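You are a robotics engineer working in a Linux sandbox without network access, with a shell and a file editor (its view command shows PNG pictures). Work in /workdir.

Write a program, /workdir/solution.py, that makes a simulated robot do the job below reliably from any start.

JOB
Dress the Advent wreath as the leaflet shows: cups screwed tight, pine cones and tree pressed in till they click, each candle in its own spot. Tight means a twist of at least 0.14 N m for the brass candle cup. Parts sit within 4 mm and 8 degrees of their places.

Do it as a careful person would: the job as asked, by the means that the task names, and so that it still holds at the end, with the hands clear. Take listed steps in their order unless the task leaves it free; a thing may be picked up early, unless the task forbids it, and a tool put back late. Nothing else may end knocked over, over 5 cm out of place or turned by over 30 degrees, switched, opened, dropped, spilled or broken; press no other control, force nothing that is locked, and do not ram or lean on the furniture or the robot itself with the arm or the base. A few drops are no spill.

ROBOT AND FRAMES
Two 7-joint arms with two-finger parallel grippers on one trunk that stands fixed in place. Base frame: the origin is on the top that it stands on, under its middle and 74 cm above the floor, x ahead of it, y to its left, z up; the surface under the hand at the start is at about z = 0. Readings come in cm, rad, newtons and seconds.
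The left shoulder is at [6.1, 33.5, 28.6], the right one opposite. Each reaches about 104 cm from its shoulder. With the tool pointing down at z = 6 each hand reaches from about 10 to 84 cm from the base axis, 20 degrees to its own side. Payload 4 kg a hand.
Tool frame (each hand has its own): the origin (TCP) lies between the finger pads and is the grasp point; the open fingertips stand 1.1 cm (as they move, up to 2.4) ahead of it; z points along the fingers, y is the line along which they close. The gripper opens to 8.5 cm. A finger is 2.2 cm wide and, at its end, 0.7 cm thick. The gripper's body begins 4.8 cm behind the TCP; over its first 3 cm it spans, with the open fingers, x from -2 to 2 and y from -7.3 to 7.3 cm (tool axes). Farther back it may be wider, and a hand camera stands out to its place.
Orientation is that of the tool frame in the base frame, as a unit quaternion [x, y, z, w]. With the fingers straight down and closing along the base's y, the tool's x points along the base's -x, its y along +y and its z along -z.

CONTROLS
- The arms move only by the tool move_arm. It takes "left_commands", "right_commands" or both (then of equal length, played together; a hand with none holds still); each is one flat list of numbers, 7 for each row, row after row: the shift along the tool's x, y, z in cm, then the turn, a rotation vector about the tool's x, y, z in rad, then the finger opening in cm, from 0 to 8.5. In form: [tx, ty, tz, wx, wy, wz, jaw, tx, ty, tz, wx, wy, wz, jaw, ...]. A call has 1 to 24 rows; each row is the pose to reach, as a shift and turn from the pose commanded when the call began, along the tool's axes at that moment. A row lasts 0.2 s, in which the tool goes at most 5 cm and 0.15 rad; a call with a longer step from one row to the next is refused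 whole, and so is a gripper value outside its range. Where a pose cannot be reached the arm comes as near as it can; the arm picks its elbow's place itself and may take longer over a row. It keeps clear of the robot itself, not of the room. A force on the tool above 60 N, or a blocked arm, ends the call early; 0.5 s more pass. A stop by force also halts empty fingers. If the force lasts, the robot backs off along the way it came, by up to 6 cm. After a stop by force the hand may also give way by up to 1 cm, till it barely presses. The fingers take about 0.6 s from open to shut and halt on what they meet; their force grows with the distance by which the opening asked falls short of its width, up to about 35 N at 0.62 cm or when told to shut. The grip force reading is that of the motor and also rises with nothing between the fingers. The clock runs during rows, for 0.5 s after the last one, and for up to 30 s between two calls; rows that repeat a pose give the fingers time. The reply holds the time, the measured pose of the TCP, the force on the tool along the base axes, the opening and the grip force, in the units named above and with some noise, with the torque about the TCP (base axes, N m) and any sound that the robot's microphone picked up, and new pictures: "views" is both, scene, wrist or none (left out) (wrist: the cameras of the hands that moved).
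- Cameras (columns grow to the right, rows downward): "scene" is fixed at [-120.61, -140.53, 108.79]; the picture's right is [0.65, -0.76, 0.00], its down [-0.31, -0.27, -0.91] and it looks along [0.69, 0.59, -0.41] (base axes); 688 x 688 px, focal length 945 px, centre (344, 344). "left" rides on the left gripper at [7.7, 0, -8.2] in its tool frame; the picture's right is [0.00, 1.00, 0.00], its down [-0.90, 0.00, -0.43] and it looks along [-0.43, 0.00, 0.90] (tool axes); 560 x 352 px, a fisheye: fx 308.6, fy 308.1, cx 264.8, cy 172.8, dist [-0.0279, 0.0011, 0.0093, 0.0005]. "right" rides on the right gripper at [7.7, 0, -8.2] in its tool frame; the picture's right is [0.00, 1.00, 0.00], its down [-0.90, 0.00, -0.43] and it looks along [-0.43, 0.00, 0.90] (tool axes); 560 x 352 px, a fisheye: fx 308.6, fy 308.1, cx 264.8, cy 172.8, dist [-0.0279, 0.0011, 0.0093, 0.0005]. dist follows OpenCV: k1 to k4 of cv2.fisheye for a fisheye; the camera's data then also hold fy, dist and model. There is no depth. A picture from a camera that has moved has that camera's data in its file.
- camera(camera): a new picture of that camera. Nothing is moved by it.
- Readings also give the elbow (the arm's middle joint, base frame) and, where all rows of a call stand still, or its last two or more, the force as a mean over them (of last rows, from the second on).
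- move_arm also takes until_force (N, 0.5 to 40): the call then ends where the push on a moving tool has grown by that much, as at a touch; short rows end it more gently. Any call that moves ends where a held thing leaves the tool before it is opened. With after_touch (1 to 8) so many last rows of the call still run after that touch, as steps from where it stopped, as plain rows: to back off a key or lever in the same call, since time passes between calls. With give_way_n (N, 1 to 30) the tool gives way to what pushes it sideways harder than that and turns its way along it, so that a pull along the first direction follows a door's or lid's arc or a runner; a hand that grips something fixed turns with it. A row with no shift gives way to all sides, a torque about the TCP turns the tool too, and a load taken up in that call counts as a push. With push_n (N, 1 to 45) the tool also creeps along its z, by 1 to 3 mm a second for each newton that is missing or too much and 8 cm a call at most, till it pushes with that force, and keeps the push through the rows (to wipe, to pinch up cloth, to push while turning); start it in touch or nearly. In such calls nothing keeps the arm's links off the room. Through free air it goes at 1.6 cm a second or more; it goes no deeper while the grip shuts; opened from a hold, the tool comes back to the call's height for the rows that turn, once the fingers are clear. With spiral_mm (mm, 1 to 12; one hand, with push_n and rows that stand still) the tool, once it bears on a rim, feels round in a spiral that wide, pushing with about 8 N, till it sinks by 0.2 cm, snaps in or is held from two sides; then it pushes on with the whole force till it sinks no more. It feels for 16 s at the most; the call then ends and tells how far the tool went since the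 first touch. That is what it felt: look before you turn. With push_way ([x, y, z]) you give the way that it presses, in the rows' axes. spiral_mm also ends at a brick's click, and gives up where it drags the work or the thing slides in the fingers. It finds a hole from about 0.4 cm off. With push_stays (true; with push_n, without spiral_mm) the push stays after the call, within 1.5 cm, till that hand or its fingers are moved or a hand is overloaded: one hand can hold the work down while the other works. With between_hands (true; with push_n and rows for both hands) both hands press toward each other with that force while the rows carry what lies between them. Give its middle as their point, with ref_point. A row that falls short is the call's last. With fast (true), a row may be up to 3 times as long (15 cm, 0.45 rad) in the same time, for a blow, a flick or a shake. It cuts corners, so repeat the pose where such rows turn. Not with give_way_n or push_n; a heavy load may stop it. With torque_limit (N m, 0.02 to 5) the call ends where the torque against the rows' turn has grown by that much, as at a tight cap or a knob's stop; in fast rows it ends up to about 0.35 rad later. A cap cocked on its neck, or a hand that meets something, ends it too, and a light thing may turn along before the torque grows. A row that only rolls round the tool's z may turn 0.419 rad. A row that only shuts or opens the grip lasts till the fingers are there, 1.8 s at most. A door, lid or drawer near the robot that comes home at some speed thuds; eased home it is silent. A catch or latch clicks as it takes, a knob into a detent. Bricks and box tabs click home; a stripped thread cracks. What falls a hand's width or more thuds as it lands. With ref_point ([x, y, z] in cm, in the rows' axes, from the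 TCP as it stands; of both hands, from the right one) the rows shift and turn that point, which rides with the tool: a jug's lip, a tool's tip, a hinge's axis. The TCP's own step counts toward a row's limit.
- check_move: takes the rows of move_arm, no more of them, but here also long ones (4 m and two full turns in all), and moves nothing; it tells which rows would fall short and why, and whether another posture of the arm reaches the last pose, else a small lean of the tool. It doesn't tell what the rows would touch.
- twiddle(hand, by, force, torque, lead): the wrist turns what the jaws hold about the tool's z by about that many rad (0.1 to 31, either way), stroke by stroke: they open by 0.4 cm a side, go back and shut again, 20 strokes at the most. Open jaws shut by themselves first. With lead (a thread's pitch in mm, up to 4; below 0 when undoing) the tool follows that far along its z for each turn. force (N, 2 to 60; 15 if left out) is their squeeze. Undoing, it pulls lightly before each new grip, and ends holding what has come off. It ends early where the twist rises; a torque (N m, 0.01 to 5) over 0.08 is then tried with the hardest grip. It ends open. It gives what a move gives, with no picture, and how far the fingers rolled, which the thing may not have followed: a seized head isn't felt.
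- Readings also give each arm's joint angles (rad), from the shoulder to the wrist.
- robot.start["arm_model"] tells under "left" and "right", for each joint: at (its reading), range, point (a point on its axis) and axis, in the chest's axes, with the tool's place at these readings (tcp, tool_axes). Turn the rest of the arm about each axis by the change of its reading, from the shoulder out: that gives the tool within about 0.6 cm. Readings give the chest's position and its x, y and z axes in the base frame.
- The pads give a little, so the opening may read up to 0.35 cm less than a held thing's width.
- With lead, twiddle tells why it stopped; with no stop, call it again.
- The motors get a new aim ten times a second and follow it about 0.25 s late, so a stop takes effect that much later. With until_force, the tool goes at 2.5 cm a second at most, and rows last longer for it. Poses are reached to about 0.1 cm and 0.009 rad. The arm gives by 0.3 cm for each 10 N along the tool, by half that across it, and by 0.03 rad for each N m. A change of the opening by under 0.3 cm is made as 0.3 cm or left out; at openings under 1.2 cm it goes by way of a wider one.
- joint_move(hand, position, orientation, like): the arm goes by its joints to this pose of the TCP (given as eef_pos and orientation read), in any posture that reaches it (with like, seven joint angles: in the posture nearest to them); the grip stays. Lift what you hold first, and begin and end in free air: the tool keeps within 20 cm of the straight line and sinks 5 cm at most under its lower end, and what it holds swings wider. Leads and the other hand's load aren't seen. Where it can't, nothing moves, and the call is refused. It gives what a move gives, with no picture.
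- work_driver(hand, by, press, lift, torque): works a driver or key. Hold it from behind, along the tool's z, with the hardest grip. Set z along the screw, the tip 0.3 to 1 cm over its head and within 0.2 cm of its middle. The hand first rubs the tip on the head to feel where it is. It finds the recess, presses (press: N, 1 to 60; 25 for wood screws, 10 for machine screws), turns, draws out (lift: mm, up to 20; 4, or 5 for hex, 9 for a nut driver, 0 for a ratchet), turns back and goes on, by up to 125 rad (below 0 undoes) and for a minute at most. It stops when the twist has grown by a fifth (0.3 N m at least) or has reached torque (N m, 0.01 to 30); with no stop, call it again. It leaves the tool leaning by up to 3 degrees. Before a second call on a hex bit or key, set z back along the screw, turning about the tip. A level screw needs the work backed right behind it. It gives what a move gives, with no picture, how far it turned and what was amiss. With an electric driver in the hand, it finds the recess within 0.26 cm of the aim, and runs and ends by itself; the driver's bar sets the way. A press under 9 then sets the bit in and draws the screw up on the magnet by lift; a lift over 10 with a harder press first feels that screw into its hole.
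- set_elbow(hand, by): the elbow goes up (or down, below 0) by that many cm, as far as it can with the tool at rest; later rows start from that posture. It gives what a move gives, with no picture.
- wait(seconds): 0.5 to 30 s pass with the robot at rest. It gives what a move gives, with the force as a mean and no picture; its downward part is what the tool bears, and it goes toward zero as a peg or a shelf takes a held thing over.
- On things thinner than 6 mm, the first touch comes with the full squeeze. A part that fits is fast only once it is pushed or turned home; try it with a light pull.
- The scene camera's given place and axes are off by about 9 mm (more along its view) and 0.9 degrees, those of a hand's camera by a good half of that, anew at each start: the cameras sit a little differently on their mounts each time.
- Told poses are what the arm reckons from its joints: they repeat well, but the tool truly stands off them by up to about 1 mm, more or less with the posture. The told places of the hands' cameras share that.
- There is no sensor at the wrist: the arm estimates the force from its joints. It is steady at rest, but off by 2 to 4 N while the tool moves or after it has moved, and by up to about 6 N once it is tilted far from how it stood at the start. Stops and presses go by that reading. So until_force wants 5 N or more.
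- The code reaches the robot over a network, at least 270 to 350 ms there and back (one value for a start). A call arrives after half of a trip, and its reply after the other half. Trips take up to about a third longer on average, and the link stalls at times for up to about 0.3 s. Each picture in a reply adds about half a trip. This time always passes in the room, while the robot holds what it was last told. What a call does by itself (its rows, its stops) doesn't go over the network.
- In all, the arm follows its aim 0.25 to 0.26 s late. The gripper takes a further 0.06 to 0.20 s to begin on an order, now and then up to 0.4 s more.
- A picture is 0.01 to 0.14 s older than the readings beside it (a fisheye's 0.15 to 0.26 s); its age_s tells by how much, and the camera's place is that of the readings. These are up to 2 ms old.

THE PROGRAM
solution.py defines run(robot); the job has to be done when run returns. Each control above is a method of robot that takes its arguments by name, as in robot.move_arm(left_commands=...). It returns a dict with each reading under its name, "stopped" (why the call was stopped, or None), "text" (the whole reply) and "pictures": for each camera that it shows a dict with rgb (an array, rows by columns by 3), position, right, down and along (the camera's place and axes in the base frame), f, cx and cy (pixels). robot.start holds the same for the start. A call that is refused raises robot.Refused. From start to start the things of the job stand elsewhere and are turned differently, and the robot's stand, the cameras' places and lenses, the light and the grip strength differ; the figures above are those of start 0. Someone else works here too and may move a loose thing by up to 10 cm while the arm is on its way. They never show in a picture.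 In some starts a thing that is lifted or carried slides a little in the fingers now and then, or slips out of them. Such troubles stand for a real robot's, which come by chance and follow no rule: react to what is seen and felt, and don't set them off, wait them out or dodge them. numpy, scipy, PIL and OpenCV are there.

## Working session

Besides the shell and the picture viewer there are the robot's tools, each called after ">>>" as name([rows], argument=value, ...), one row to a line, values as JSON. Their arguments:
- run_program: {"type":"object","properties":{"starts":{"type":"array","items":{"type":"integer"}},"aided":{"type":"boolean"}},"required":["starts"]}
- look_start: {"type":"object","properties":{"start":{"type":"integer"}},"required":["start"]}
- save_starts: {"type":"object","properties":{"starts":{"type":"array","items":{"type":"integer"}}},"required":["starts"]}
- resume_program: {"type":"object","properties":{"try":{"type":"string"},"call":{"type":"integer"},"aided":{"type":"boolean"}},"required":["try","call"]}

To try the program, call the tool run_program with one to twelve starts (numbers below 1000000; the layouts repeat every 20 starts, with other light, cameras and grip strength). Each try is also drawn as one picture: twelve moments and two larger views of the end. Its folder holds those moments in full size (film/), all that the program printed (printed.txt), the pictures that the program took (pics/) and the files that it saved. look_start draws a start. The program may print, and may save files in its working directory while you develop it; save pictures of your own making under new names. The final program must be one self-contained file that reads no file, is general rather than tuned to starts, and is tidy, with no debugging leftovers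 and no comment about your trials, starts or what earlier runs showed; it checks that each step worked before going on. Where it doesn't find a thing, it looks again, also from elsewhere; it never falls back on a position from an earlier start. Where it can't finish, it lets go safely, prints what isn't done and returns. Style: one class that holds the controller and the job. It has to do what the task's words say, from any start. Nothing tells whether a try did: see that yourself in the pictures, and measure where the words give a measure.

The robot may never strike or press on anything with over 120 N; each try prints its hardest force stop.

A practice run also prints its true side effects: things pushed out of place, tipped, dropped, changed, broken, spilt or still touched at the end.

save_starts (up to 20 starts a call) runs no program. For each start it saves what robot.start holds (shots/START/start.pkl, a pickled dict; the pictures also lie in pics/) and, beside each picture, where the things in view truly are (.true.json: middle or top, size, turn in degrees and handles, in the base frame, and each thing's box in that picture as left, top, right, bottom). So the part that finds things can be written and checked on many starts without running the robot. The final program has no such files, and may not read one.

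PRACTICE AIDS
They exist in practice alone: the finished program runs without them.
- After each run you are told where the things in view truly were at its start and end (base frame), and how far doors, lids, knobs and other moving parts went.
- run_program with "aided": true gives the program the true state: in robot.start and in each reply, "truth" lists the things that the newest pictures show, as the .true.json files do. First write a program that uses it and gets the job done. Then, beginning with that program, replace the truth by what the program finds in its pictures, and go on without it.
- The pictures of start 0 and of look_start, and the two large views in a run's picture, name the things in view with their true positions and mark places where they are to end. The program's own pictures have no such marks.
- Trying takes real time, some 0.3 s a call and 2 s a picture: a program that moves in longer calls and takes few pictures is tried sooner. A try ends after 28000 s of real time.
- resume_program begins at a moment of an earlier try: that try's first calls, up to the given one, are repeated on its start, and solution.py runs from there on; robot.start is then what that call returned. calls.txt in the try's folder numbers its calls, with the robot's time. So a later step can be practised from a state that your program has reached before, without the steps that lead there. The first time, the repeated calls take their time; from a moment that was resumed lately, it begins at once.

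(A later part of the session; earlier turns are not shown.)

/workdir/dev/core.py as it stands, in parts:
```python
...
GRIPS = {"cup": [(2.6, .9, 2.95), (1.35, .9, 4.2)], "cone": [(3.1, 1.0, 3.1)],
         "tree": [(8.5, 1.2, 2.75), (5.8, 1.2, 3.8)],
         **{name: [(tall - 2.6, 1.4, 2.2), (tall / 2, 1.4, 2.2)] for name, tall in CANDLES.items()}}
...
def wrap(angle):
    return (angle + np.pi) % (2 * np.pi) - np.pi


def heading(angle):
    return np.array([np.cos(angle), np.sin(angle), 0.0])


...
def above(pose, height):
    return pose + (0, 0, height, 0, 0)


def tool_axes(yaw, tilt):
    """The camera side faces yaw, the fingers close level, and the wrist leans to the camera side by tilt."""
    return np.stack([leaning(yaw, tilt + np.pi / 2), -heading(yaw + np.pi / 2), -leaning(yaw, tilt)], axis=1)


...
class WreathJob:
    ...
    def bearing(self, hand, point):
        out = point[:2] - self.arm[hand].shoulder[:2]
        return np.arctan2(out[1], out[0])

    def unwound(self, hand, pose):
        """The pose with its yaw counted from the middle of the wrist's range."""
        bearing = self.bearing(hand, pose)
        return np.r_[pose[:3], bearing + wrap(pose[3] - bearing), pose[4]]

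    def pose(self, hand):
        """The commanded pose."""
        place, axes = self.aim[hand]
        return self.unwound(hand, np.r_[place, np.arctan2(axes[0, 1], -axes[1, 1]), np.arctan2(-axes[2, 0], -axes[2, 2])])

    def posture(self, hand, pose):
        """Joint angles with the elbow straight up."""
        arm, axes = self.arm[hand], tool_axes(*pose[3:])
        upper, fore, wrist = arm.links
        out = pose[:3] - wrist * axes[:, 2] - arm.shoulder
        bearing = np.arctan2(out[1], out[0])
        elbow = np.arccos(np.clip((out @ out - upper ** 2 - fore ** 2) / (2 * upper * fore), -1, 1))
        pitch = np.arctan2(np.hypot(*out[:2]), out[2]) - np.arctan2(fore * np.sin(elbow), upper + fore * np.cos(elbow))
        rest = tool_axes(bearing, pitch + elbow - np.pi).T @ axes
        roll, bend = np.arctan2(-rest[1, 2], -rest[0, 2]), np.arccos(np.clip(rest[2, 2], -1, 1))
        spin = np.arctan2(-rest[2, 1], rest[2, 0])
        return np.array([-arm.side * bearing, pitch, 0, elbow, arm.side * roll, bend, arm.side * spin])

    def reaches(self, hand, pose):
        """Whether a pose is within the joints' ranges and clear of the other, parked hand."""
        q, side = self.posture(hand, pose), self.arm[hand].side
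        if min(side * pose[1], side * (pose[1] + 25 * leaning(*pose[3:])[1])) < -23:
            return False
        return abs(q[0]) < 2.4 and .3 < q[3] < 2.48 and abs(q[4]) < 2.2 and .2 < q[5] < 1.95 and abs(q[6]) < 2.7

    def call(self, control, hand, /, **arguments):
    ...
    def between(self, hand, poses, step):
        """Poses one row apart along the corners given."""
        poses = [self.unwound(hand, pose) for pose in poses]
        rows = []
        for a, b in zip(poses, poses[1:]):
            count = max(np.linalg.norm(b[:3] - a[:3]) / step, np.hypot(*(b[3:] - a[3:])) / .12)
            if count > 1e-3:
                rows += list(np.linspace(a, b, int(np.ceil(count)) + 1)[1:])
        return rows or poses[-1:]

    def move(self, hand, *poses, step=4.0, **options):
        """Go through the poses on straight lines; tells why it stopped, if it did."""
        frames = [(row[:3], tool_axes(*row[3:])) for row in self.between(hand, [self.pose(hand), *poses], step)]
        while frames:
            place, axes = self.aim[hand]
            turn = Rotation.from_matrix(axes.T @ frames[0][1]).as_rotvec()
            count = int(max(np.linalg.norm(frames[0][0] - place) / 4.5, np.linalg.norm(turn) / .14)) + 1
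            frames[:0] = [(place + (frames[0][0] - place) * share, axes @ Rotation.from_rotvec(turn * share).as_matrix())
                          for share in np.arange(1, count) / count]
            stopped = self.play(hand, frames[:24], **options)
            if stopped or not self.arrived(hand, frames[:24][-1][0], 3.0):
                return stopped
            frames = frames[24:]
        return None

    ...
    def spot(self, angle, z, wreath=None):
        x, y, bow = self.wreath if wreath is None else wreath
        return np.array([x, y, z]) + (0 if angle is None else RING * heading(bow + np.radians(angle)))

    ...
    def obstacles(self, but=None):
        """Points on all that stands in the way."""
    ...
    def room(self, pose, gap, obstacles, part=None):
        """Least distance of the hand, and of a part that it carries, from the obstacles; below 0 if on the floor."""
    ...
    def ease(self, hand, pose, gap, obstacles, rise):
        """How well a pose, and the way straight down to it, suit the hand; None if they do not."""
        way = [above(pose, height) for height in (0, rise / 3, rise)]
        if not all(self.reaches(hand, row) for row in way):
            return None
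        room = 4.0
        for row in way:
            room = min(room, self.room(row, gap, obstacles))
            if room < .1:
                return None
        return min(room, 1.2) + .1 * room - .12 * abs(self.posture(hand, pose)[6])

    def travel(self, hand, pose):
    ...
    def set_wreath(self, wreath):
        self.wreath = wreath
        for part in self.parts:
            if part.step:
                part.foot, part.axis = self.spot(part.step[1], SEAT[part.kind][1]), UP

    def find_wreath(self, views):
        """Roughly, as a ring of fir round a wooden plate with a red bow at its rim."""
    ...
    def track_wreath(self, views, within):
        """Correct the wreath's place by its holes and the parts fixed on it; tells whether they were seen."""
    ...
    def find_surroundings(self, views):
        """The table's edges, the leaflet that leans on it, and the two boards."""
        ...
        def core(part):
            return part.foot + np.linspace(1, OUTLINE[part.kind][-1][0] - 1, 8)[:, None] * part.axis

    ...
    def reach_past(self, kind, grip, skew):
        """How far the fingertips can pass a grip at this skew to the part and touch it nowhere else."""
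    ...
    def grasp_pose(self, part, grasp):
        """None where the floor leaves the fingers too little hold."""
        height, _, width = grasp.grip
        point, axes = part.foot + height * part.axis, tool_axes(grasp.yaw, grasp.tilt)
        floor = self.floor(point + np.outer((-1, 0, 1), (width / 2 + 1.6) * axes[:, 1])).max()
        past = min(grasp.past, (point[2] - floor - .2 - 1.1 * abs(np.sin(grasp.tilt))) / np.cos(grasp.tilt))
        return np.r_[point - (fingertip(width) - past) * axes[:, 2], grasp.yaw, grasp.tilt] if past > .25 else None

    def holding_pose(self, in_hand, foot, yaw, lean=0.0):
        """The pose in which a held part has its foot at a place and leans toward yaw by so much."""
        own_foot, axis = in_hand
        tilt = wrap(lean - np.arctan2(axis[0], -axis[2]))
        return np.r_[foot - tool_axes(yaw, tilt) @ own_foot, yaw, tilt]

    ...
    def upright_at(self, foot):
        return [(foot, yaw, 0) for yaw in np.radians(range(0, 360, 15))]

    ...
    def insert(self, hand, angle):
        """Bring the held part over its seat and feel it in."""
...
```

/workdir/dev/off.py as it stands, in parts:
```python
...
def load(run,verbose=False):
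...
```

>>> run_program(starts=[20,31,32,35], aided=true)

```text
start 20: the program ran to its end; ended at 999 s after 383 calls; force stops 0; side effects: none; picture: runs/012_start20/film.png
truly, at the start (base frame, cm): fir wreath middle [33.2, 7.0, 2.6], turned -92.0 degrees; cream advent candle middle [24.9, 29.8, 6.2], turned -83.0 degrees; green advent candle middle [23.9, 37.3, 5.5], turned -83.0 degrees; pink advent candle middle [32.8, 30.9, 4.7], turned -83.0 degrees; red advent candle middle [31.8, 38.3, 4.0], turned -83.0 degrees; brass candle cup middle [20.7, -20.2, 3.5], turned -80.0 degrees; brass candle cup middle [22.0, -27.6, 3.5], turned -80.0 degrees; brass candle cup middle [28.6, -18.8, 3.5], turned -80.0 degrees; brass candle cup middle [29.9, -26.2, 3.5], turned -80.0 degrees; pine cone middle [37.0, -17.4, 3.2], turned -80.0 degrees; pine cone middle [38.3, -24.8, 3.2], turned -80.0 degrees; pine cone middle [39.5, -32.1, 3.2], turned -80.0 degrees; pine cone middle [31.2, -33.6, 3.2], turned -80.0 degrees; white wooden tree middle [40.7, 35.9, 5.9], turned -83.0 degrees; wreath leaflet middle [61.6, 34.5, 13.3], turned -90.0 degrees; second wreath parts board middle [31.5, -26.9, 1.3], turned -80.0 degrees
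truly, at the end (base frame, cm): fir wreath middle [33.1, 7.1, 2.6], turned -91.0 degrees; cream advent candle middle [38.6, 1.9, 11.0], turned -113.0 degrees; green advent candle middle [38.8, 12.0, 10.3], turned -173.0 degrees; pink advent candle middle [28.6, 12.3, 9.5], turned -126.0 degrees; red advent candle middle [28.4, 2.1, 8.8], turned 173.0 degrees; brass candle cup middle [38.5, 1.9, 5.3], turned -46.0 degrees; brass candle cup middle [38.8, 12.0, 5.3], turned -33.0 degrees; brass candle cup middle [28.4, 2.1, 5.3], turned -78.0 degrees; brass candle cup middle [28.6, 12.3, 5.3], turned -33.0 degrees; pine cone middle [33.4, -0.1, 3.8], turned -111.0 degrees; pine cone middle [40.8, 6.9, 3.8], turned -111.0 degrees; pine cone middle [26.4, 7.2, 3.8], turned -34.0 degrees; pine cone middle [33.7, 14.3, 3.8], turned -50.0 degrees; white wooden tree middle [33.6, 7.1, 6.5], turned -127.0 degrees; second wreath parts board middle [31.5, -26.9, 1.3], turned -80.0 degrees; first wreath parts board middle [33.2, 39.5, 0.9], turned -83.0 degrees
The wreath is dressed.
END 383

start 31: the program ran to its end; ended at 1080 s after 392 calls; force stops 0; side effects: none; picture: runs/012_start31/film.png
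truly, at the start (base frame, cm): fir wreath middle [34.8, 6.4, 2.6], turned -92.0 degrees; cream advent candle middle [23.1, 27.8, 6.2], turned -86.0 degrees; green advent candle middle [22.6, 35.3, 5.5], turned -86.0 degrees; pink advent candle middle [31.1, 28.3, 4.7], turned -86.0 degrees; red advent candle middle [48.7, 26.6, 3.8], turned 4.0 degrees; brass candle cup middle [22.9, -17.7, 3.5], turned -91.0 degrees; brass candle cup middle [22.8, -25.2, 3.5], turned -91.0 degrees; brass candle cup middle [30.9, -17.9, 3.5], turned -91.0 degrees; brass candle cup middle [30.8, -25.4, 3.5], turned -91.0 degrees; pine cone middle [39.4, -18.0, 3.2], turned -91.0 degrees; pine cone middle [39.3, -25.5, 3.2], turned -91.0 degrees; pine cone middle [39.2, -33.0, 3.2], turned -91.0 degrees; pine cone middle [30.7, -32.9, 3.2], turned -91.0 degrees; white wooden tree middle [39.3, 32.9, 5.9], turned -86.0 degrees; second wreath parts board middle [32.3, -26.4, 1.3], turned -91.0 degrees; wreath leaflet middle [61.3, 30.8, 13.3], turned -89.0 degrees
truly, at the end (base frame, cm): fir wreath middle [34.8, 6.2, 2.6], turned -91.0 degrees; cream advent candle middle [40.3, 1.0, 11.0], turned -116.0 degrees; green advent candle middle [40.5, 11.2, 10.3], turned -161.0 degrees; pink advent candle middle [30.3, 11.4, 9.5], turned -116.0 degrees; red advent candle middle [30.1, 1.2, 8.8], turned 3.0 degrees; brass candle cup middle [40.3, 1.0, 5.3], turned -61.0 degrees; brass candle cup middle [40.5, 11.2, 5.3], turned -71.0 degrees; brass candle cup middle [30.1, 1.3, 5.3], turned -75.0 degrees; brass candle cup middle [30.3, 11.4, 5.3], turned -74.0 degrees; pine cone middle [35.1, -1.0, 3.8], turned -121.0 degrees; pine cone middle [42.5, 6.1, 3.8], turned -106.0 degrees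; pine cone middle [35.5, 13.4, 3.8], turned -61.0 degrees; pine cone middle [28.1, 6.4, 3.8], turned -46.0 degrees; white wooden tree middle [35.3, 6.2, 6.5], turned -130.0 degrees; first wreath parts board middle [32.0, 36.9, 0.9], turned -86.0 degrees; second wreath parts board middle [32.3, -26.4, 1.3], turned -91.0 degrees
The wreath is dressed.
END 392

start 32: the program ran to its end; ended at 1171 s after 434 calls; force stops 0; side effects: none; picture: runs/012_start32/film.png
truly, at the start (base frame, cm): fir wreath middle [35.0, 11.5, 2.6], turned -90.0 degrees; cream advent candle middle [25.3, 34.1, 6.2], turned -90.0 degrees; green advent candle middle [25.3, 41.6, 5.5], turned -90.0 degrees; pink advent candle middle [33.3, 34.0, 4.7], turned -90.0 degrees; red advent candle middle [33.3, 41.5, 4.0], turned -90.0 degrees; brass candle cup middle [15.5, -4.1, 1.7], turned -7.0 degrees; brass candle cup middle [26.4, -23.3, 3.5], turned -83.0 degrees; brass candle cup middle [33.4, -14.9, 3.5], turned -83.0 degrees; brass candle cup middle [34.3, -22.4, 3.5], turned -83.0 degrees; pine cone middle [41.9, -13.9, 3.2], turned -83.0 degrees; pine cone middle [42.8, -21.4, 3.2], turned -83.0 degrees; pine cone middle [43.7, -28.8, 3.2], turned -83.0 degrees; pine cone middle [35.2, -29.8, 3.2], turned -83.0 degrees; white wooden tree middle [41.8, 38.0, 5.9], turned -90.0 degrees; second wreath parts board middle [35.9, -23.2, 1.3], turned -83.0 degrees; wreath leaflet middle [61.5, 37.5, 13.3], turned -90.0 degrees
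truly, at the end (base frame, cm): fir wreath middle [35.0, 11.5, 2.6], turned -90.0 degrees; cream advent candle middle [40.6, 6.3, 11.0], turned -142.0 degrees; green advent candle middle [40.6, 16.5, 10.3], turned -180.0 degrees; pink advent candle middle [30.5, 16.6, 9.5], turned -121.0 degrees; red advent candle middle [30.4, 6.4, 8.8], turned 179.0 degrees; brass candle cup middle [30.4, 6.4, 5.3], turned -20.0 degrees; brass candle cup middle [40.6, 16.5, 5.3], turned -52.0 degrees; brass candle cup middle [40.6, 6.4, 5.3], turned -111.0 degrees; brass candle cup middle [30.4, 16.6, 5.3], turned -72.0 degrees; pine cone middle [35.5, 4.3, 3.8], turned -133.0 degrees; pine cone middle [42.7, 11.4, 3.8], turned -114.0 degrees; pine cone middle [28.3, 11.5, 3.8], turned -38.0 degrees; pine cone middle [35.5, 18.7, 3.8], turned -52.0 degrees; white wooden tree middle [35.5, 11.5, 6.5], turned -149.0 degrees; first wreath parts board middle [34.8, 42.5, 0.9], turned -90.0 degrees; second wreath parts board middle [35.9, -23.2, 1.3], turned -83.0 degrees
Looking again: the cup is no longer in its place
The wreath is dressed.
END 434

start 35: the program ran to its end; ended at 1037 s after 398 calls; force stops 0; side effects: none; picture: runs/012_start35/film.png
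truly, at the start (base frame, cm): fir wreath middle [35.0, 6.5, 2.6], turned -90.0 degrees; cream advent candle middle [26.1, 30.7, 6.2], turned -82.0 degrees; green advent candle middle [25.0, 38.1, 5.5], turned -82.0 degrees; pink advent candle middle [34.0, 31.9, 4.7], turned -82.0 degrees; red advent candle middle [32.9, 39.3, 4.0], turned -82.0 degrees; brass candle cup middle [22.0, -17.8, 3.5], turned -96.0 degrees; brass candle cup middle [21.2, -25.2, 3.5], turned -96.0 degrees; brass candle cup middle [29.9, -18.6, 3.5], turned -96.0 degrees; brass candle cup middle [29.1, -26.1, 3.5], turned -96.0 degrees; pine cone middle [38.4, -19.5, 3.2], turned -96.0 degrees; pine cone middle [37.6, -27.0, 3.2], turned -96.0 degrees; pine cone middle [36.8, -34.4, 3.2], turned -96.0 degrees; pine cone middle [28.4, -33.5, 3.2], turned -96.0 degrees; white wooden tree middle [41.8, 37.1, 5.9], turned -82.0 degrees; wreath leaflet middle [62.4, 34.2, 13.3], turned -90.0 degrees; second wreath parts board middle [30.5, -27.2, 1.3], turned -96.0 degrees
truly, at the end (base frame, cm): fir wreath middle [35.0, 6.5, 2.6], turned -90.0 degrees; cream advent candle middle [40.6, 1.4, 11.0], turned -126.0 degrees; green advent candle middle [40.6, 11.6, 10.3], turned -156.0 degrees; pink advent candle middle [30.4, 11.6, 9.5], turned -126.0 degrees; red advent candle middle [30.4, 1.4, 8.8], turned -171.0 degrees; brass candle cup middle [40.6, 1.4, 5.3], turned -65.0 degrees; brass candle cup middle [40.6, 11.6, 5.3], turned -80.0 degrees; brass candle cup middle [30.4, 1.4, 5.3], turned -79.0 degrees; brass candle cup middle [30.4, 11.6, 5.3], turned -64.0 degrees; pine cone middle [35.5, -0.7, 3.8], turned -127.0 degrees; pine cone middle [42.7, 6.5, 3.8], turned -112.0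 degrees; pine cone middle [35.5, 13.7, 3.8], turned -66.0 degrees; pine cone middle [28.3, 6.5, 3.8], turned -52.0 degrees; white wooden tree middle [35.5, 6.5, 6.5], turned -126.0 degrees; second wreath parts board middle [30.4, -27.1, 1.3], turned -96.0 degrees; first wreath parts board middle [34.2, 40.5, 0.9], turned -82.0 degrees
The wreath is dressed.
END 398
```

```bash
cd /workdir; grep -v "travel\|true-in-hand" runs/012_start32/log.txt | cut -c1-220 | head -120
```

```text
[1 1] swing left [29.   33.   30.    0.   -0.35]
[2 9] swing right [ 29.   -33.    30.     0.    -0.35]
[28 58] find_wreath [36.08 11.02  3.14] 0.7091217
[40 80] calibrate right 25 [ 0.07  0.47 -1.31 -0.01  0.    0.   35.59 11.45  3.13] rms 0.24
[41 82] swing right [37.06 10.85 26.    0.95  0.  ]
[55 112] calibrate left 25 [-0.75 -0.1  -0.17 -0.01  0.    0.   35.59 11.53  3.14] rms 0.16
[55 112] wreath 21 score 0.0 twist [0. 0. 0.] holes [-0.08  0.    0.  ] [35.51 11.54  3.14]
[55 112] leaflet [51.87 37.63  0.  ] 0.79174757 bounds (np.float64(73.0), np.float64(-50.0), np.float64(73.0))
[55 112] board [34.88 42.27 -0.01] 0.8410216
[55 112] board [ 35.9  -22.91   0.11] 0.830637
[55 112] parts 
      red [33.42 41.58  0.2 ] [0. 0. 1.] 0.67 True 
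      pink [33.36 34.11  0.2 ] [0. 0. 1.] 0.63 True 
      green [25.43 41.67  0.2 ] [0. 0. 1.] 0.58 True 
      cone [ 42.77 -21.39   0.4 ] [0. 0. 1.] 0.54 True 
      tree [41.89 38.04  0.4 ] [0. 0. 1.] 0.54 True 
      cone [ 43.67 -28.85   0.4 ] [0. 0. 1.] 0.54 True 
      cone [ 35.26 -29.8    0.4 ] [0. 0. 1.] 0.53 True 
      cup [ 26.47 -23.26   1.8 ] [0. 0. 1.] 0.50 True 
      cup [ 33.5  -14.89   1.8 ] [0. 0. 1.] 0.47 True 
      cone [ 41.96 -13.91   0.4 ] [0. 0. 1.] 0.46 True 
      cream [25.37 34.18  0.2 ] [0. 0. 1.] 0.45 True 
      cup [15.54 -3.9   0.02] [-0.01 -0.06  1.  ] 0.68 False 
      cup [ 34.55 -22.52   4.58] [-0.12  0.17 -0.98] 0.42 False
[55 112] STEP ('cup', 45)
[56 123] swing left [35.39 10.47 26.   -0.65  0.  ]
[58 132] swing right [ 29. -33.  30.   0.   0.]
[66 150] examined cup [ 34.44 -22.4    4.42] [-0.06  0.   -1.  ] 0.47 upright 0.48
[66 150] plan cup [ 34.44 -22.4    4.42] [-0.06  0.   -1.  ] None
[66 150] plan cup [ 34.44 -22.4    4.42] [-0.06  0.   -1.  ] None
[66 150] plan cup [ 34.44 -22.4    4.42] [-0.06  0.   -1.  ] None
[66 150] plan cup [ 34.44 -22.4    4.42] [-0.06  0.   -1.  ] None
[66 150] plan cup [ 34.44 -22.4    4.42] [-0.06  0.   -1.  ] None
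[66 150] plan cup [ 34.44 -22.4    4.42] [-0.06  0.   -1.  ] {'hand': 'right', 'grip': [1.35, 0.9, 4.2], 'past': 0.9, 'yaw': 4.71, 'tilt': 0.79, 'merit': -5.39, 'goal': (array([ 57.5 , -34.47,   2.5 ]), np.float64(-1.257
[67 158] swing right [ 33.14 -21.05  26.     0.41   0.  ]
[71 170] locate cup 0.18 [0.23 1.63]
[71 170] TROUBLE the cup is no longer in its place
[98 217] find_wreath [35.99 11.51  3.13] 0.7686683
[98 217] wreath 21 score 0.0 twist [0. 0. 0.] holes [-0.46  0.04  0.01] [35.53 11.55  3.14]
[98 217] leaflet [51.83 37.42  0.  ] 0.78676957 bounds (np.float64(73.0), np.float64(-50.0), np.float64(73.0))
[98 217] board [ 35.91 -22.98   0.11] 0.8415167
[98 217] board [34.93 42.27 -0.01] 0.83886194
[98 217] parts 
      red [33.45 41.61  0.2 ] [0. 0. 1.] 0.66 True 
      pink [33.38 34.11  0.2 ] [0. 0. 1.] 0.64 True 
      green [25.44 41.7   0.2 ] [0. 0. 1.] 0.59 True 
      tree [41.91 38.04  0.4 ] [0. 0. 1.] 0.55 True 
      cone [ 43.64 -28.84   0.4 ] [0. 0. 1.] 0.54 True 
      cone [ 35.24 -29.8    0.4 ] [0. 0. 1.] 0.52 True 
      cup [ 33.49 -14.91   1.8 ] [0. 0. 1.] 0.52 True 
      cup [ 26.43 -23.27   1.8 ] [0. 0. 1.] 0.52 True 
      cone [ 42.81 -21.4    0.4 ] [0. 0. 1.] 0.51 True 
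      cone [ 41.88 -13.93   0.4 ] [0. 0. 1.] 0.51 True 
      cup [ 34.39 -22.34   1.8 ] [0. 0. 1.] 0.46 True 
      cup [15.63 -3.89  0.05] [-0.01 -0.07  1.  ] 0.67 False 
      cream [25.29 34.25  0.24] [ 0.01 -0.01  1.  ] 0.37 False
[98 217] STEP ('cup', 45)
[105 247] examined cup [15.59 -4.08  0.  ] [0. 0. 1.] 0.6 upright 0.6
[105 247] plan cup [15.59 -4.08  0.  ] [0. 0. 1.] {'hand': 'left', 'grip': [2.6, 0.9, 2.95], 'past': 0.9, 'yaw': 5.76, 'tilt': 0.0, 'merit': 2.72, 'goal': (array([30.44,  6.46,  3.6 ]), np.float64(5.497787143782138), 0)}
[106 251] swing right [13.94 -4.2  26.    1.3   0.  ]
[111 269] locate cup 0.71 [-0.02 -0.02]
[113 274] locate cup 0.71 [0.01 0.02]
[118 281] gripped 2.89 at [15.58 -4.08  4.13  5.76  0.  ]
[121 285] held cup 0.57 [-0.03 -0.04  0.04] [ 0.01  0.01 -1.  ]
[121 285] wreath 4 score 0.0 twist [0. 0. 0.] holes [ 0.11 -0.08 -0.  ] [35.64 11.47  3.14]
[123 288] held cup 0.52 [-0.02 -0.04 -0.03] [ 0.01  0.01 -1.  ]
[128 295] touch [30.52  6.43  3.91] [30.53  6.39  4.5 ] [1.2, -0.6, 4.1] 
[129 358] twiddle 16.58 None [30.51  6.35  7.69] 
   STOP 130 twiddle the twist at the wrist rose to the torque asked for
[130 384] twiddle 18.68 the twist at the wrist rose to the torque asked for [30.51  6.44  7.71] 
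[132 386] wreath 5 score 0.5 twist [-0.01  0.   -0.  ] holes [-0.   -0.02 -0.  ] [35.63 11.45  3.14]
[132 386] STEP ('cup', 135)
[132 386] plan cup [ 33.49 -14.91   1.8 ] [0. 0. 1.] {'hand': 'right', 'grip': [2.6, 0.9, 2.95], 'past': 0.9, 'yaw': 1.31, 'tilt': 0.0, 'merit': 2.79, 'goal': (array([40.7 ,  6.34,  3.6 ]), np.float64(0.7853981633974483)
[133 388] swing left [30.51  6.44 26.   -0.83  0.  ]
[135 396] swing right [ 29. -33.  30.   0.   0.]
[139 405] locate cup 0.53 [ 0.05 -0.04]
[141 410] locate cup 0.42 [-0.03  0.01]
[144 414] gripped 2.92 at [ 33.51 -14.95   5.93   1.31   0.  ]
[147 418] held cup 0.59 [-0.07  0.01 -0.06] [ 0.01 -0.   -1.  ]
[147 418] wreath 4 score 0.14 twist [0.4  0.25 0.01] holes [-0.01  0.03 -0.  ] [35.61 11.48  3.14]
[149 421] held cup 0.44 [-0.01  0.   -0.04] [ 0. -0. -1.]
[152 426] touch [40.66  6.33  3.89] [40.67  6.35  4.5 ] [-0.2, 0.2, -0.2] 
[153 489] twiddle 16.06 None [40.65  6.32  7.98] 
   STOP 154 twiddle the twist at the wrist rose to the torque asked for
[154 516] twiddle 18.57 the twist at the wrist rose to the torque asked for [40.71  6.27  7.9 ] 
[156 517] wreath 4 score 0.47 twist [-0.04  0.   -0.  ] holes [ 0.02  0.   -0.  ] [35.6  11.48  3.13]
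[156 517] STEP ('cup', 315)
[156 517] plan cup [ 34.39 -22.34   1.8 ] [0. 0. 1.] {'hand': 'right', 'grip': [2.6, 0.9, 2.95], 'past': 0.9, 'yaw': 0.79, 'tilt': 0.0, 'merit': 2.79, 'goal': (array([30.55, 16.62,  3.6 ]), np.float64(1.0471975511965976)
[159 523] locate cup 0.6 [ 0.01 -0.04]
[161 527] locate cup 0.53 [-0.01 -0.04]
[164 531] gripped 2.96 at [ 34.39 -22.42   5.93   0.79   0.  ]
[167 537] held cup 0.58 [0.02 0.02 0.07] [ 0. -0. -1.]
[167 537] wreath 4 score 0.15 twist [-0.15  0.17 -0.  ] holes [ 0.01 -0.11 -0.  ] [35.61 11.37  3.13]
[169 539] held cup 0.38 [ 0.02 -0.    0.12] [ 0.  0. -1.]
[174 547] touch [30.49 16.55  4.04] [30.57 16.51  4.5 ] [-0.3, 0.5, 0.2] 
[175 610] twiddle 15.88 None [30.54 16.64  8.17] 
   STOP 176 twiddle the twist at the wrist rose to the torque asked for
[176 637] twiddle 18.38 the twist at the wrist rose to the torque asked for [30.5  16.64  8.19] 
[178 638] wreath 4 score 0.57 twist [-0.08  0.06 -0.  ] holes [ 0.02 -0.03 -0.  ] [35.55 11.4   3.13]
[178 638] STEP ('cup', 225)
[178 638] plan cup [ 26.43 -23.27   1.8 ] [0. 0. 1.] {'hand': 'right', 'grip': [2.6, 0.9, 2.95], 'past': 0.9, 'yaw': 0.52, 'tilt': 0.13, 'merit': 2.23, 'goal': (array([40.69, 16.44,  3.6 ]), np.float64(1.0471975511965976
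[181 644] locate cup 0.56 [ 0.01 -0.05]
[183 648] locate cup 0.6 [ 0.01 -0.  ]
[185 651] gripped 2.92 at [ 26.63 -23.23   5.92   0.52   0.13]
[188 657] held cup 0.52 [-0.04 -0.02  0.14] [-0.14  0.   -0.99]
[188 657] wreath 3 score 0.46 twist [-0.07  0.12  0.01] holes [ 0.05 -0.04 -0.01] [35.53 11.47  3.13]
[190 659] held cup 0.46 [-0.06 -0.01  0.21] [-0.14  0.   -0.99]
[195 667] touch [40.71 16.49  3.92] [40.67 16.52  4.5 ] [1.8, -0.8, -0.3] 
[197 670] plan cup [40.71 16.49  3.92] [0. 0. 1.] {'hand': 'right', 'grip': [2.6, 0.9, 2.95], 'past': 0.9, 'yaw': 0.79, 'tilt': 0.0, 'merit': 1.24, 'goal': (array([40.71, 16.49,  3.92]), np.float64(1.0471975511965976), 0
[199 672] locate cup 0.5 [0.03 0.  ]
[201 676] locate cup 0.33 [0.11 0.1 ]
[206 682] gripped 2.96 at [40.85 16.6   8.05  0.79  0.  ]
[207 744] twiddle 15.53 None [40.73 16.48  8.03] 
   STOP 208 twiddle the twist at the wrist rose to the torque asked for
[208 780] twiddle 18.9 the twist at the wrist rose to the torque asked for [40.73 16.5   7.98] 
[210 781] wreath 4 score 0.4 twist [ 0.02  0.01 -0.01] holes [-0.01 -0.04  0.  ] [35.55 11.45  3.13]
[210 781] STEP ('tree', None)
[210 781] plan tree [41.91 38.04  0.4 ] [0. 0. 1.] {'hand': 'left', 'grip': [8.5, 1.2, 2.75], 'past': 1.2, 'yaw': 0.26, 'tilt': 0.0, 'merit': 3.1, 'goal': (array([35.55, 11.45,  1.  ]), np.float64(5.497787143782138), 0)}
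[214 791] locate tree 0.58 [-0.05  0.05]
[216 795] locate tree 0.51 [0.02 0.01]
```

View /workdir/runs/012_start32/film.png

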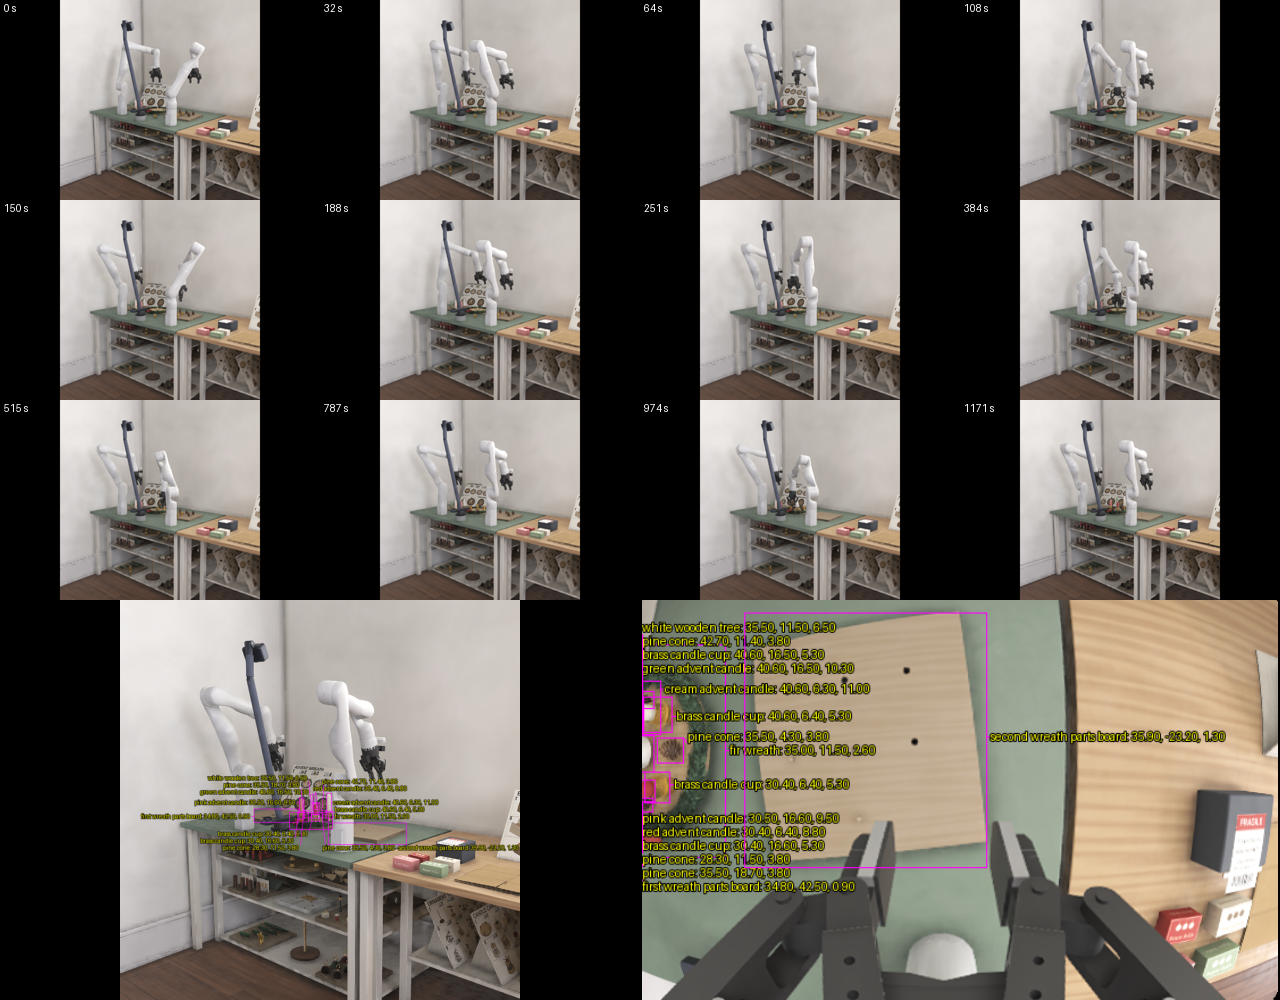

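```bash
cd /workdir && cat > /tmp/t2.py <<'E'
import sys; sys.path.insert(0,'/workdir/dev')
from off import *
import os
for r in ('011_start104','011_start117'):
    J,V=load(r); H=[v for v in V if v.tag.startswith('high')][:12]; f=f'/tmp/first{r[-3:]}.pkl'
    J.find_wreath(H); J.track_wreath(H,.8); J.find_surroundings(H)
    J.parts=pickle.load(open(f,'rb'))
    for p,a in zip([p for p in J.parts if p.kind=='cup'],(45,135,225,315)): p.step=('cup',a); p.sunk=.9
    J.set_wreath(J.wreath)
    part=[p for p in J.parts if p.kind=='tree'][0]
    ob=J.obstacles(but=part); toward=np.arctan2(part.axis[1],part.axis[0])
    print(r)
    for grip in GRIPS['tree']:
      for yaw in (toward,toward+np.pi):
        for tilt in np.radians(np.arange(-45,21,7.5)):
            skew=tilt-np.arctan2(part.axis@heading(yaw),part.axis[2])
            past=J.reach_past('tree',grip,skew)
            g=NS(grip=grip,past=past,yaw=yaw,tilt=tilt); pose=J.grasp_pose(part,g) if past else None
            if pose is None: print(grip[0],round(yaw,1),round(np.degrees(tilt)),'no past'); continue
            rooms=[round(float(J.room(above(pose,h),grip[2]+1.8,ob)),2) for h in (0,2,6)]
            if min(rooms)<-1: continue
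            axes=tool_axes(*pose[3:]); ih=((part.foot-pose[:3])@axes,part.axis@axes)
            seats=[]
            for goal in J.upright_at(J.spot(None,1.0)):
                sp=J.holding_pose(ih,*goal)
                if J.reaches('left',sp): seats.append((round(float(J.room(sp,grip[2]+.6,ob)),2),round(np.degrees(goal[1]))))
            print(grip[0],round(yaw,1),'tilt',round(np.degrees(tilt)),'skew',round(np.degrees(skew)),'past',round(past,2),rooms,J.reaches('left',pose),J.posture('left',pose),sorted(seats)[::-1][:2])
E
python3 /tmp/t2.py
```

```text
011_start104
8.5 0.1 tilt -45 skew -93 past 1.2 [-0.09, 0.79, 2.54] False [-0.32  0.74  0.    2.5  -2.96  0.88 -3.12] [(-0.58, 345), (-1.65, 0)]
8.5 0.1 tilt -38 skew -86 past 1.2 [-0.13, 0.84, 2.46] False [-0.29  0.63  0.    2.4  -2.93  0.55  3.1 ] [(-0.98, 0), (-2.34, 285)]
8.5 0.1 tilt -30 skew -78 past 1.2 [-0.19, 0.76, 2.41] False [-0.28  0.58  0.    2.28 -2.81  0.25  2.96] [(0.32, 0)]
8.5 0.1 tilt -22 skew -71 past 1.2 [-0.26, 0.64, 2.39] False [-0.26  0.57  0.    2.15 -1.01  0.06  1.14] []
8.5 0.1 tilt -15 skew -63 past 1.2 [-0.38, 0.24, 2.21] True [-0.24  0.58  0.    2.01 -0.12  0.29  0.24] []
8.5 3.3 tilt -15 skew 33 past 1.2 [-0.44, 0.35, 2.12] False [-0.21  0.85  0.    1.4   0.03  1.15 -3.06] [(3.66, 180), (3.65, 270)]
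8.5 3.3 tilt -7 skew 41 past 1.2 [-0.22, 0.57, 2.43] False [-0.21  0.76  0.    1.56  0.02  0.95 -3.05] [(3.52, 255), (3.51, 345)]
8.5 3.3 tilt 0 skew 48 past 1.2 [-0.27, 0.46, 2.4] False [-0.22  0.68  0.    1.72 -0.    0.74 -3.04] [(2.63, 345), (2.63, 330)]
8.5 3.3 tilt 7 skew 56 past 1.2 [-0.34, 0.43, 2.41] False [-0.23  0.62  0.    1.87 -0.03  0.52 -3.  ] [(0.97, 345), (0.97, 300)]
8.5 3.3 tilt 15 skew 63 past 1.2 [-0.35, 0.51, 2.42] False [-0.24  0.58  0.    2.01 -0.12  0.29 -2.9 ] [(-0.36, 270), (-0.36, 240)]
5.8 0.1 tilt -45 skew -93 past 1.2 [0.76, 1.61, 3.54] False [-0.33  0.83  0.    2.56 -2.96  1.03 -3.08] [(-2.22, 345), (-2.25, 0)]
5.8 0.1 tilt -38 skew -86 past 1.2 [0.75, 1.52, 3.42] False [-0.31  0.7   0.    2.46 -2.95  0.68 -3.13] [(-1.6, 345), (-1.62, 0)]
5.8 0.1 tilt -30 skew -78 past 1.2 [0.81, 1.47, 3.34] False [-0.29  0.63  0.    2.35 -2.9   0.36  3.06] [(-0.78, 0), (-2.23, 285)]
5.8 0.1 tilt -22 skew -71 past 1.2 [0.88, 1.47, 3.28] False [-0.27  0.6   0.    2.22 -2.44  0.09  2.59] [(-0.5, 0)]
5.8 0.1 tilt -15 skew -63 past 1.2 [0.2, 1.15, 3.0] False [-0.25  0.6   0.    2.09 -0.19  0.19  0.31] []
5.8 0.1 tilt -7 skew -56 past 1.2 [-0.95, -0.32, 1.39] True [-0.24  0.64  0.    1.95 -0.04  0.42  0.16] []
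5.8 3.3 tilt -15 skew 33 past 1.2 [0.2, 1.08, 3.01] False [-0.21  0.84  0.    1.5   0.03  1.07 -3.06] [(1.84, 330), (1.82, 300)]
5.8 3.3 tilt -7 skew 41 past 1.2 [0.57, 1.46, 3.37] False [-0.22  0.76  0.    1.65  0.02  0.86 -3.05] [(1.73, 315), (1.73, 225)]
5.8 3.3 tilt 0 skew 48 past 1.2 [0.58, 1.47, 3.3] False [-0.23  0.69  0.    1.81 -0.    0.65 -3.03] [(0.19, 270), (0.18, 345)]
5.8 3.3 tilt 7 skew 56 past 1.2 [0.65, 1.52, 3.26] False [-0.24  0.64  0.    1.95 -0.04  0.42 -2.99] [(-0.95, 90), (-0.99, 285)]
5.8 3.3 tilt 15 skew 63 past 1.2 [0.77, 1.51, 3.25] False [-0.25  0.6   0.    2.09 -0.19  0.19 -2.83] [(-1.33, 285), (-1.33, 270)]
011_start117
8.5 -0.0 tilt -45 skew -91 past 1.2 [-0.03, 0.5, 2.45] False [0.35 0.76 0.   2.64 2.86 1.03 3.04] [(0.06, 330), (-1.78, 270)]
8.5 -0.0 tilt -38 skew -84 past 1.2 [-0.03, 0.48, 2.34] False [0.31 0.61 0.   2.54 2.85 0.66 3.14] [(-1.23, 270), (-1.48, 45)]
8.5 -0.0 tilt -30 skew -76 past 1.2 [-0.04, 0.54, 2.26] False [ 0.27  0.53  0.    2.42  2.75  0.35 -3.  ] [(-1.72, 45), (-2.04, 195)]
8.5 -0.0 tilt -22 skew -69 past 1.2 [-0.07, 0.66, 2.21] False [ 0.24  0.51  0.    2.29  2.03  0.1  -2.24] [(-1.72, 45), (-2.24, 210)]
8.5 -0.0 tilt -15 skew -61 past 1.2 [-0.48, 0.37, 1.99] True [ 0.21  0.51  0.    2.16  0.25  0.21 -0.44] [(2.89, 30), (0.44, 180)]
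8.5 3.1 tilt -15 skew 31 past 1.2 [-0.59, 0.22, 2.13] False [ 0.15  0.76  0.    1.59 -0.04  1.05  3.03] [(3.63, 270), (3.63, 180)]
8.5 3.1 tilt -7 skew 39 past 1.2 [-0.09, 0.39, 2.38] False [ 0.16  0.67  0.    1.74 -0.03  0.86  3.01] [(3.61, 270), (3.61, 180)]
8.5 3.1 tilt 0 skew 46 past 1.2 [-0.09, 0.45, 2.33] False [ 0.18  0.6   0.    1.88 -0.    0.65  2.98] [(3.14, 345), (3.14, 330)]
8.5 3.1 tilt 7 skew 54 past 1.2 [-0.09, 0.58, 2.25] False [0.19 0.55 0.   2.03 0.06 0.44 2.91] [(1.45, 345), (1.45, 210)]
8.5 3.1 tilt 15 skew 61 past 1.2 [-0.09, 0.7, 2.21] False [0.21 0.51 0.   2.16 0.25 0.21 2.71] [(-0.03, 90), (-0.04, 60)]
5.8 -0.0 tilt -45 skew -91 past 1.2 [0.45, 1.44, 3.36] False [0.39 0.88 0.   2.7  2.86 1.2  2.97] [(-1.91, 270), (-2.11, 330)]
5.8 -0.0 tilt -38 skew -84 past 1.2 [0.34, 1.31, 3.3] False [0.33 0.71 0.   2.6  2.87 0.81 3.07] [(-1.39, 330), (-1.48, 45)]
5.8 -0.0 tilt -30 skew -76 past 1.2 [0.33, 1.22, 3.19] False [ 0.29  0.6   0.    2.49  2.83  0.47 -3.11] [(-1.19, 270), (-1.49, 45)]
5.8 -0.0 tilt -22 skew -69 past 1.2 [0.43, 1.18, 3.11] False [ 0.25  0.55  0.    2.36  2.61  0.18 -2.84] [(-1.49, 45), (-2.22, 195)]
5.8 -0.0 tilt -15 skew -61 past 1.2 [0.28, 0.99, 2.66] False [ 0.23  0.55  0.    2.24  0.48  0.12 -0.69] [(0.14, 180), (-0.33, 45)]
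5.8 -0.0 tilt -7 skew -54 past 1.2 [-0.94, -0.19, 1.07] True [ 0.2   0.57  0.    2.1   0.07  0.34 -0.26] [(1.55, 225), (1.02, 30)]
5.8 3.1 tilt -15 skew 31 past 1.2 [0.04, 0.97, 2.95] False [ 0.15  0.76  0.    1.68 -0.04  0.96  3.03] [(1.82, 330), (1.82, 300)]
5.8 3.1 tilt -7 skew 39 past 1.2 [0.46, 1.37, 3.15] False [ 0.17  0.68  0.    1.82 -0.03  0.77  3.01] [(1.75, 315), (1.75, 225)]
5.8 3.1 tilt 0 skew 46 past 1.2 [0.59, 1.35, 3.09] False [ 0.18  0.62  0.    1.96 -0.    0.56  2.97] [(0.6, 330), (0.6, 300)]
5.8 3.1 tilt 7 skew 54 past 1.2 [0.59, 1.25, 3.06] False [0.2  0.57 0.   2.1  0.07 0.34 2.88] [(-0.66, 240), (-0.66, 75)]
5.8 3.1 tilt 15 skew 61 past 1.2 [0.53, 1.19, 3.07] False [0.23 0.55 0.   2.24 0.48 0.12 2.45] [(-0.96, 90), (-1.2, 0)]
```

```bash
cd /workdir && cp dev/core.py dev/core_v3.py && python3 - <<'E'
s=open('dev/core.py').read()
old=s[s.index("    def unwound(self, hand, pose):"):s.index("    def posture(self, hand, pose):")]
new='''    def wound(self, hand, pose, near):
        """The pose with its yaw within half a turn of this much from the arm's bearing."""
        middle = self.bearing(hand, pose) + near
        return np.r_[pose[:3], middle + wrap(pose[3] - middle), pose[4]]

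    def pose(self, hand):
        """The commanded pose, with its yaw wound as the wrist is."""
        place, axes = self.aim[hand]
        pose = np.r_[place, np.arctan2(axes[0, 1], -axes[1, 1]), np.arctan2(-axes[2, 0], -axes[2, 2])]
        return self.wound(hand, pose, -.5 * self.arm[hand].side * self.now[hand + "_joint angles"][6])

'''
s=s.replace(old,new)
s=s.replace(''' and .2 < q[5] < 1.95 and abs(q[6]) < 2.7
''',''' and .2 < q[5] < 1.95
''')
old=s[s.index("        poses = [self.unwound(hand, pose) for pose in poses]"):s.index("    def move(self, hand, *poses")]
new='''        rows, a = [], poses[0]
        for b in poses[1:]:
            b = self.wound(hand, b, np.clip(a[3] - self.bearing(hand, a), -.06, .06))
            count = max(np.linalg.norm(b[:3] - a[:3]) / step, np.hypot(*(b[3:] - a[3:])) / .12)
            if count > 1e-3:
                rows += list(np.linspace(a, b, int(np.ceil(count)) + 1)[1:])
            a = b
        return rows or [a]

'''
s=s.replace(old,new)
s=s.replace('''        return min(room, 1.2) + .1 * room - .12 * abs(self.posture(hand, pose)[6])
''','''        spin = abs(self.posture(hand, pose)[6])
        return min(room, 1.2) + .1 * room - .12 * spin - 3 * max(spin - 2.5, 0)
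''')
open('dev/core.py','w').write(s)
E
grep -n unwound dev/core.py; python3 /tmp/s5.py | cut -c1-210
```

```text
100 tree [37.39 24.75  5.42] lean 0  | direct left grip 8.5 past 1.20 tilt 0 merit 2.9 goal [33.64  6.93  1.  ] 0.0 t=0
100 cone [ 49.95 -13.89   1.43] lean 103 exam err [ 0.01 -0.06  0.03] 103/100 sc 0.44 upr 0.32 | direct right grip 3.1 past 1.00 tilt -51 merit -3.4 goal [33.42 -0.26  1.  ] 0.0 t=0
100 cup [28.53  4.42  4.02] lean 158  | NONE  t=2
102 cone [ 38.06 -29.2    3.36] lean 13  | direct right grip 3.1 past 1.00 tilt 13 merit 2.6 goal [35.34  4.33  1.  ] 0.0 t=0
102 cup [31.56 -4.16  1.7 ] lean 45 exam err [-0.04 -0.    0.02] 45/44 sc 0.68 upr 0.22 | NONE  t=1
102 cone [44.39 -1.68  1.58] lean 103 exam err [-0.05  0.1   0.06] 103/100 sc 0.39 upr 0.29 | NONE  t=0
102 tree [43.05  7.16  5.15] lean 81 exam err [-0.08  0.01  0.05] 81/81 sc 0.46 upr 0.09 | NONE  t=2
104 cone [27.3   7.67  3.84] lean 102  | direct right grip 3.1 past 1.00 tilt -64 merit -1.2 goal [35.16  0.33  1.  ] 0.0 t=1
104 cup [24.7  -4.03  1.95] lean 104 exam err [-0.08  0.01  0.09] 104/107 sc 0.49 upr 0.12 | direct left grip 2.6 past 0.90 tilt -66 merit -1.9 goal [30.09  2.49  3.6 ] 0.0 t=1
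104 tree [50.33 43.24  3.67] lean 48  | direct left grip 5.8 past 1.20 tilt -11 merit -3.5 goal [35.24  7.53  1.  ] 0.0 t=0
106 tree [39.63 31.37  3.89] lean 101 exam err [-0.06 -0.13  0.15] 101/101 sc 0.50 upr 0.10 | direct left grip 8.5 past 1.20 tilt 41 merit -1.1 goal [33.32  5.25  1.  ] 0.0 t=1
106 cone [37.78  3.26  3.82] lean 102 exam err [-0.05 -0.02 -0.03] 102/100 sc 0.35 upr 0.23 | aside left grip 3.1 past 1.00 tilt -12 merit -1.9 goal [ 11.29 -10.59   1.78] -1.7 t=1
106 cup [27.84  7.67  4.1 ] lean 0  | direct right grip 2.6 past 0.90 tilt 0 merit 2.7 goal [28.22  0.16  3.6 ] 0.0 t=0
108 red [33.73 11.94  3.53] lean 90 exam err [-0.02  0.02  0.06] 90/90 sc 0.65 upr 0.12 | direct left grip 4.9 past 1.40 tilt -45 merit -1.3 goal [27.36  1.62  5.  ] 0.0 t=1
108 tree [43.76 34.6   3.84] lean 101 exam err [ 0.07 -0.08  0.05] 101/101 sc 0.52 upr 0.06 | direct left grip 5.8 past 1.20 tilt 33 merit -3.1 goal [32.21  6.94  1.  ] 0.0 t=0
108 cone [ 51.74 -13.4    1.44] lean 102 exam err [0.01 0.01 0.06] 102/100 sc 0.43 upr 0.31 | direct right grip 3.1 past 1.00 tilt -49 merit -3.1 goal [32.54 -0.26  1.  ] 0.0 t=0
111 green [30.35 13.51  4.84] lean 76 exam err [-0.04  0.05  0.06] 76/77 sc 0.68 upr 0.11 | NONE  t=1
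111 tree [47.88 18.38  2.14] lean 101 exam err [-0.11  0.07  0.06] 101/101 sc 0.59 upr 0.10 | NONE  t=1
111 cup [27.4  -6.89  2.13] lean 29 exam err [-0.07 -0.02  0.05] 29/27 sc 0.57 upr 0.24 | NONE  t=2
112 cup [23.14  1.33  1.66] lean 0  | direct right grip 2.6 past 0.90 tilt 0 merit 2.2 goal [30.51  6.37  3.6 ] 0.0 t=1
112 tree [38.66 18.69  4.65] lean 93 exam err [-0.08  0.    0.02] 93/93 sc 0.53 upr 0.07 | NONE  t=1
112 cone [36.52  4.95  3.85] lean 59 exam err [ 0.03  0.   -0.16] 59/62 sc 0.41 upr 0.33 | direct left grip 3.1 past 1.00 tilt -37 merit 0.2 goal [35.6   4.27  1.  ] 0.0 t=1
114 red [41.61 23.24  1.09] lean 90 exam err [-0.06  0.01  0.04] 90/90 sc 0.71 upr 0.09 | direct left grip 3.75 past 1.40 tilt -23 merit -3.5 goal [22.53  6.17  5.  ] 0.0 t=0
114 cup [28.49 -5.1   1.6 ] lean 0  | direct right grip 2.6 past 0.90 tilt 0 merit 1.7 goal [22.53  6.17  3.6 ] 0.0 t=2
114 tree [24.04 11.22  4.52] lean 101 exam err [-0.06  0.1   0.01] 101/101 sc 0.40 upr 0.08 | direct right grip 5.8 past 1.20 tilt 33 merit -3.5 goal [27.61 11.26  1.  ] 0.0 t=1
114 cone [31.97 -2.88  1.6 ] lean 121 exam err [ 0.05 -0.01  0.06] 121/116 sc 0.44 upr 0.32 | NONE  t=0
115 pink [32.48 20.21  3.97] lean 43 exam err [0.   0.03 0.09] 43/44 sc 0.74 upr 0.06 | NONE  t=1
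115 cone [ 13.6  -22.79   1.5 ] lean 102  | NONE  t=0
115 cup [33.81 -1.33  4.38] lean 108 exam err [ 0.04  0.04 -0.07] 108/108 sc 0.58 upr 0.26 | NONE  t=2
115 tree [35.61  5.39  4.39] lean 101 exam err [0.03 0.15 0.06] 101/101 sc 0.43 upr 0.12 | direct left grip 8.5 past 1.20 tilt 34 merit -2.4 goal [35.57  6.49  1.  ] 0.0 t=1
117 cup [23.   -5.6   4.62] lean 106 exam err [0.06 0.   0.05] 106/107 sc 0.53 upr 0.16 | NONE  t=2
117 tree [46.17 25.52  3.96] lean 47 exam err [-0.1   0.01  0.01] 47/47 sc 0.60 upr 0.12 | direct left grip 5.8 past 1.20 tilt -9 merit -3.5 goal [30.59 -3.49  1.  ] 0.0 t=0
117 green [30.48  2.32  7.69] lean 0  | direct left grip 7.9 past 1.40 tilt 0 merit 3.2 goal [35.68  1.6   5.  ] 0.0 t=0
117 cone [ 30.91 -20.38   1.53] lean 103 exam err [0.02 0.01 0.04] 103/100 sc 0.41 upr 0.33 | NONE  t=0
118 cup [ 33.1  -12.1    1.89] lean 179 exam err [-0.13  0.02  0.25] 179/180 sc 0.65 upr 0.30 | aside left grip 1.35 past 0.90 tilt 16 merit -8.1 goal [ 13.44 -10.38   2.5 ] 1.9 t=2
118 tree [41.32 21.85  3.  ] lean 120 exam err [-0.07  0.09  0.18] 120/120 sc 0.51 upr 0.10 | NONE  t=1
118 green [33.73  9.61  7.73] lean 0  | direct left grip 7.9 past 1.40 tilt 0 merit 3.1 goal [37.28 11.85  5.  ] 0.0 t=0
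118 cone [33.98  4.12  5.38] lean 0  | direct left grip 3.1 past 1.00 tilt 0 merit 2.6 goal [31.6  -0.18  1.  ] 0.0 t=0
119 cup [32.58 -8.43  1.93] lean 45 exam err [0.02 0.05 0.07] 45/44 sc 0.63 upr 0.24 | direct right grip 2.6 past 0.90 tilt 23 merit 1.0 goal [29.15  2.16  3.6 ] 0.0 t=1
119 tree [29.51 14.3   5.23] lean 79  | NONE  t=1
```

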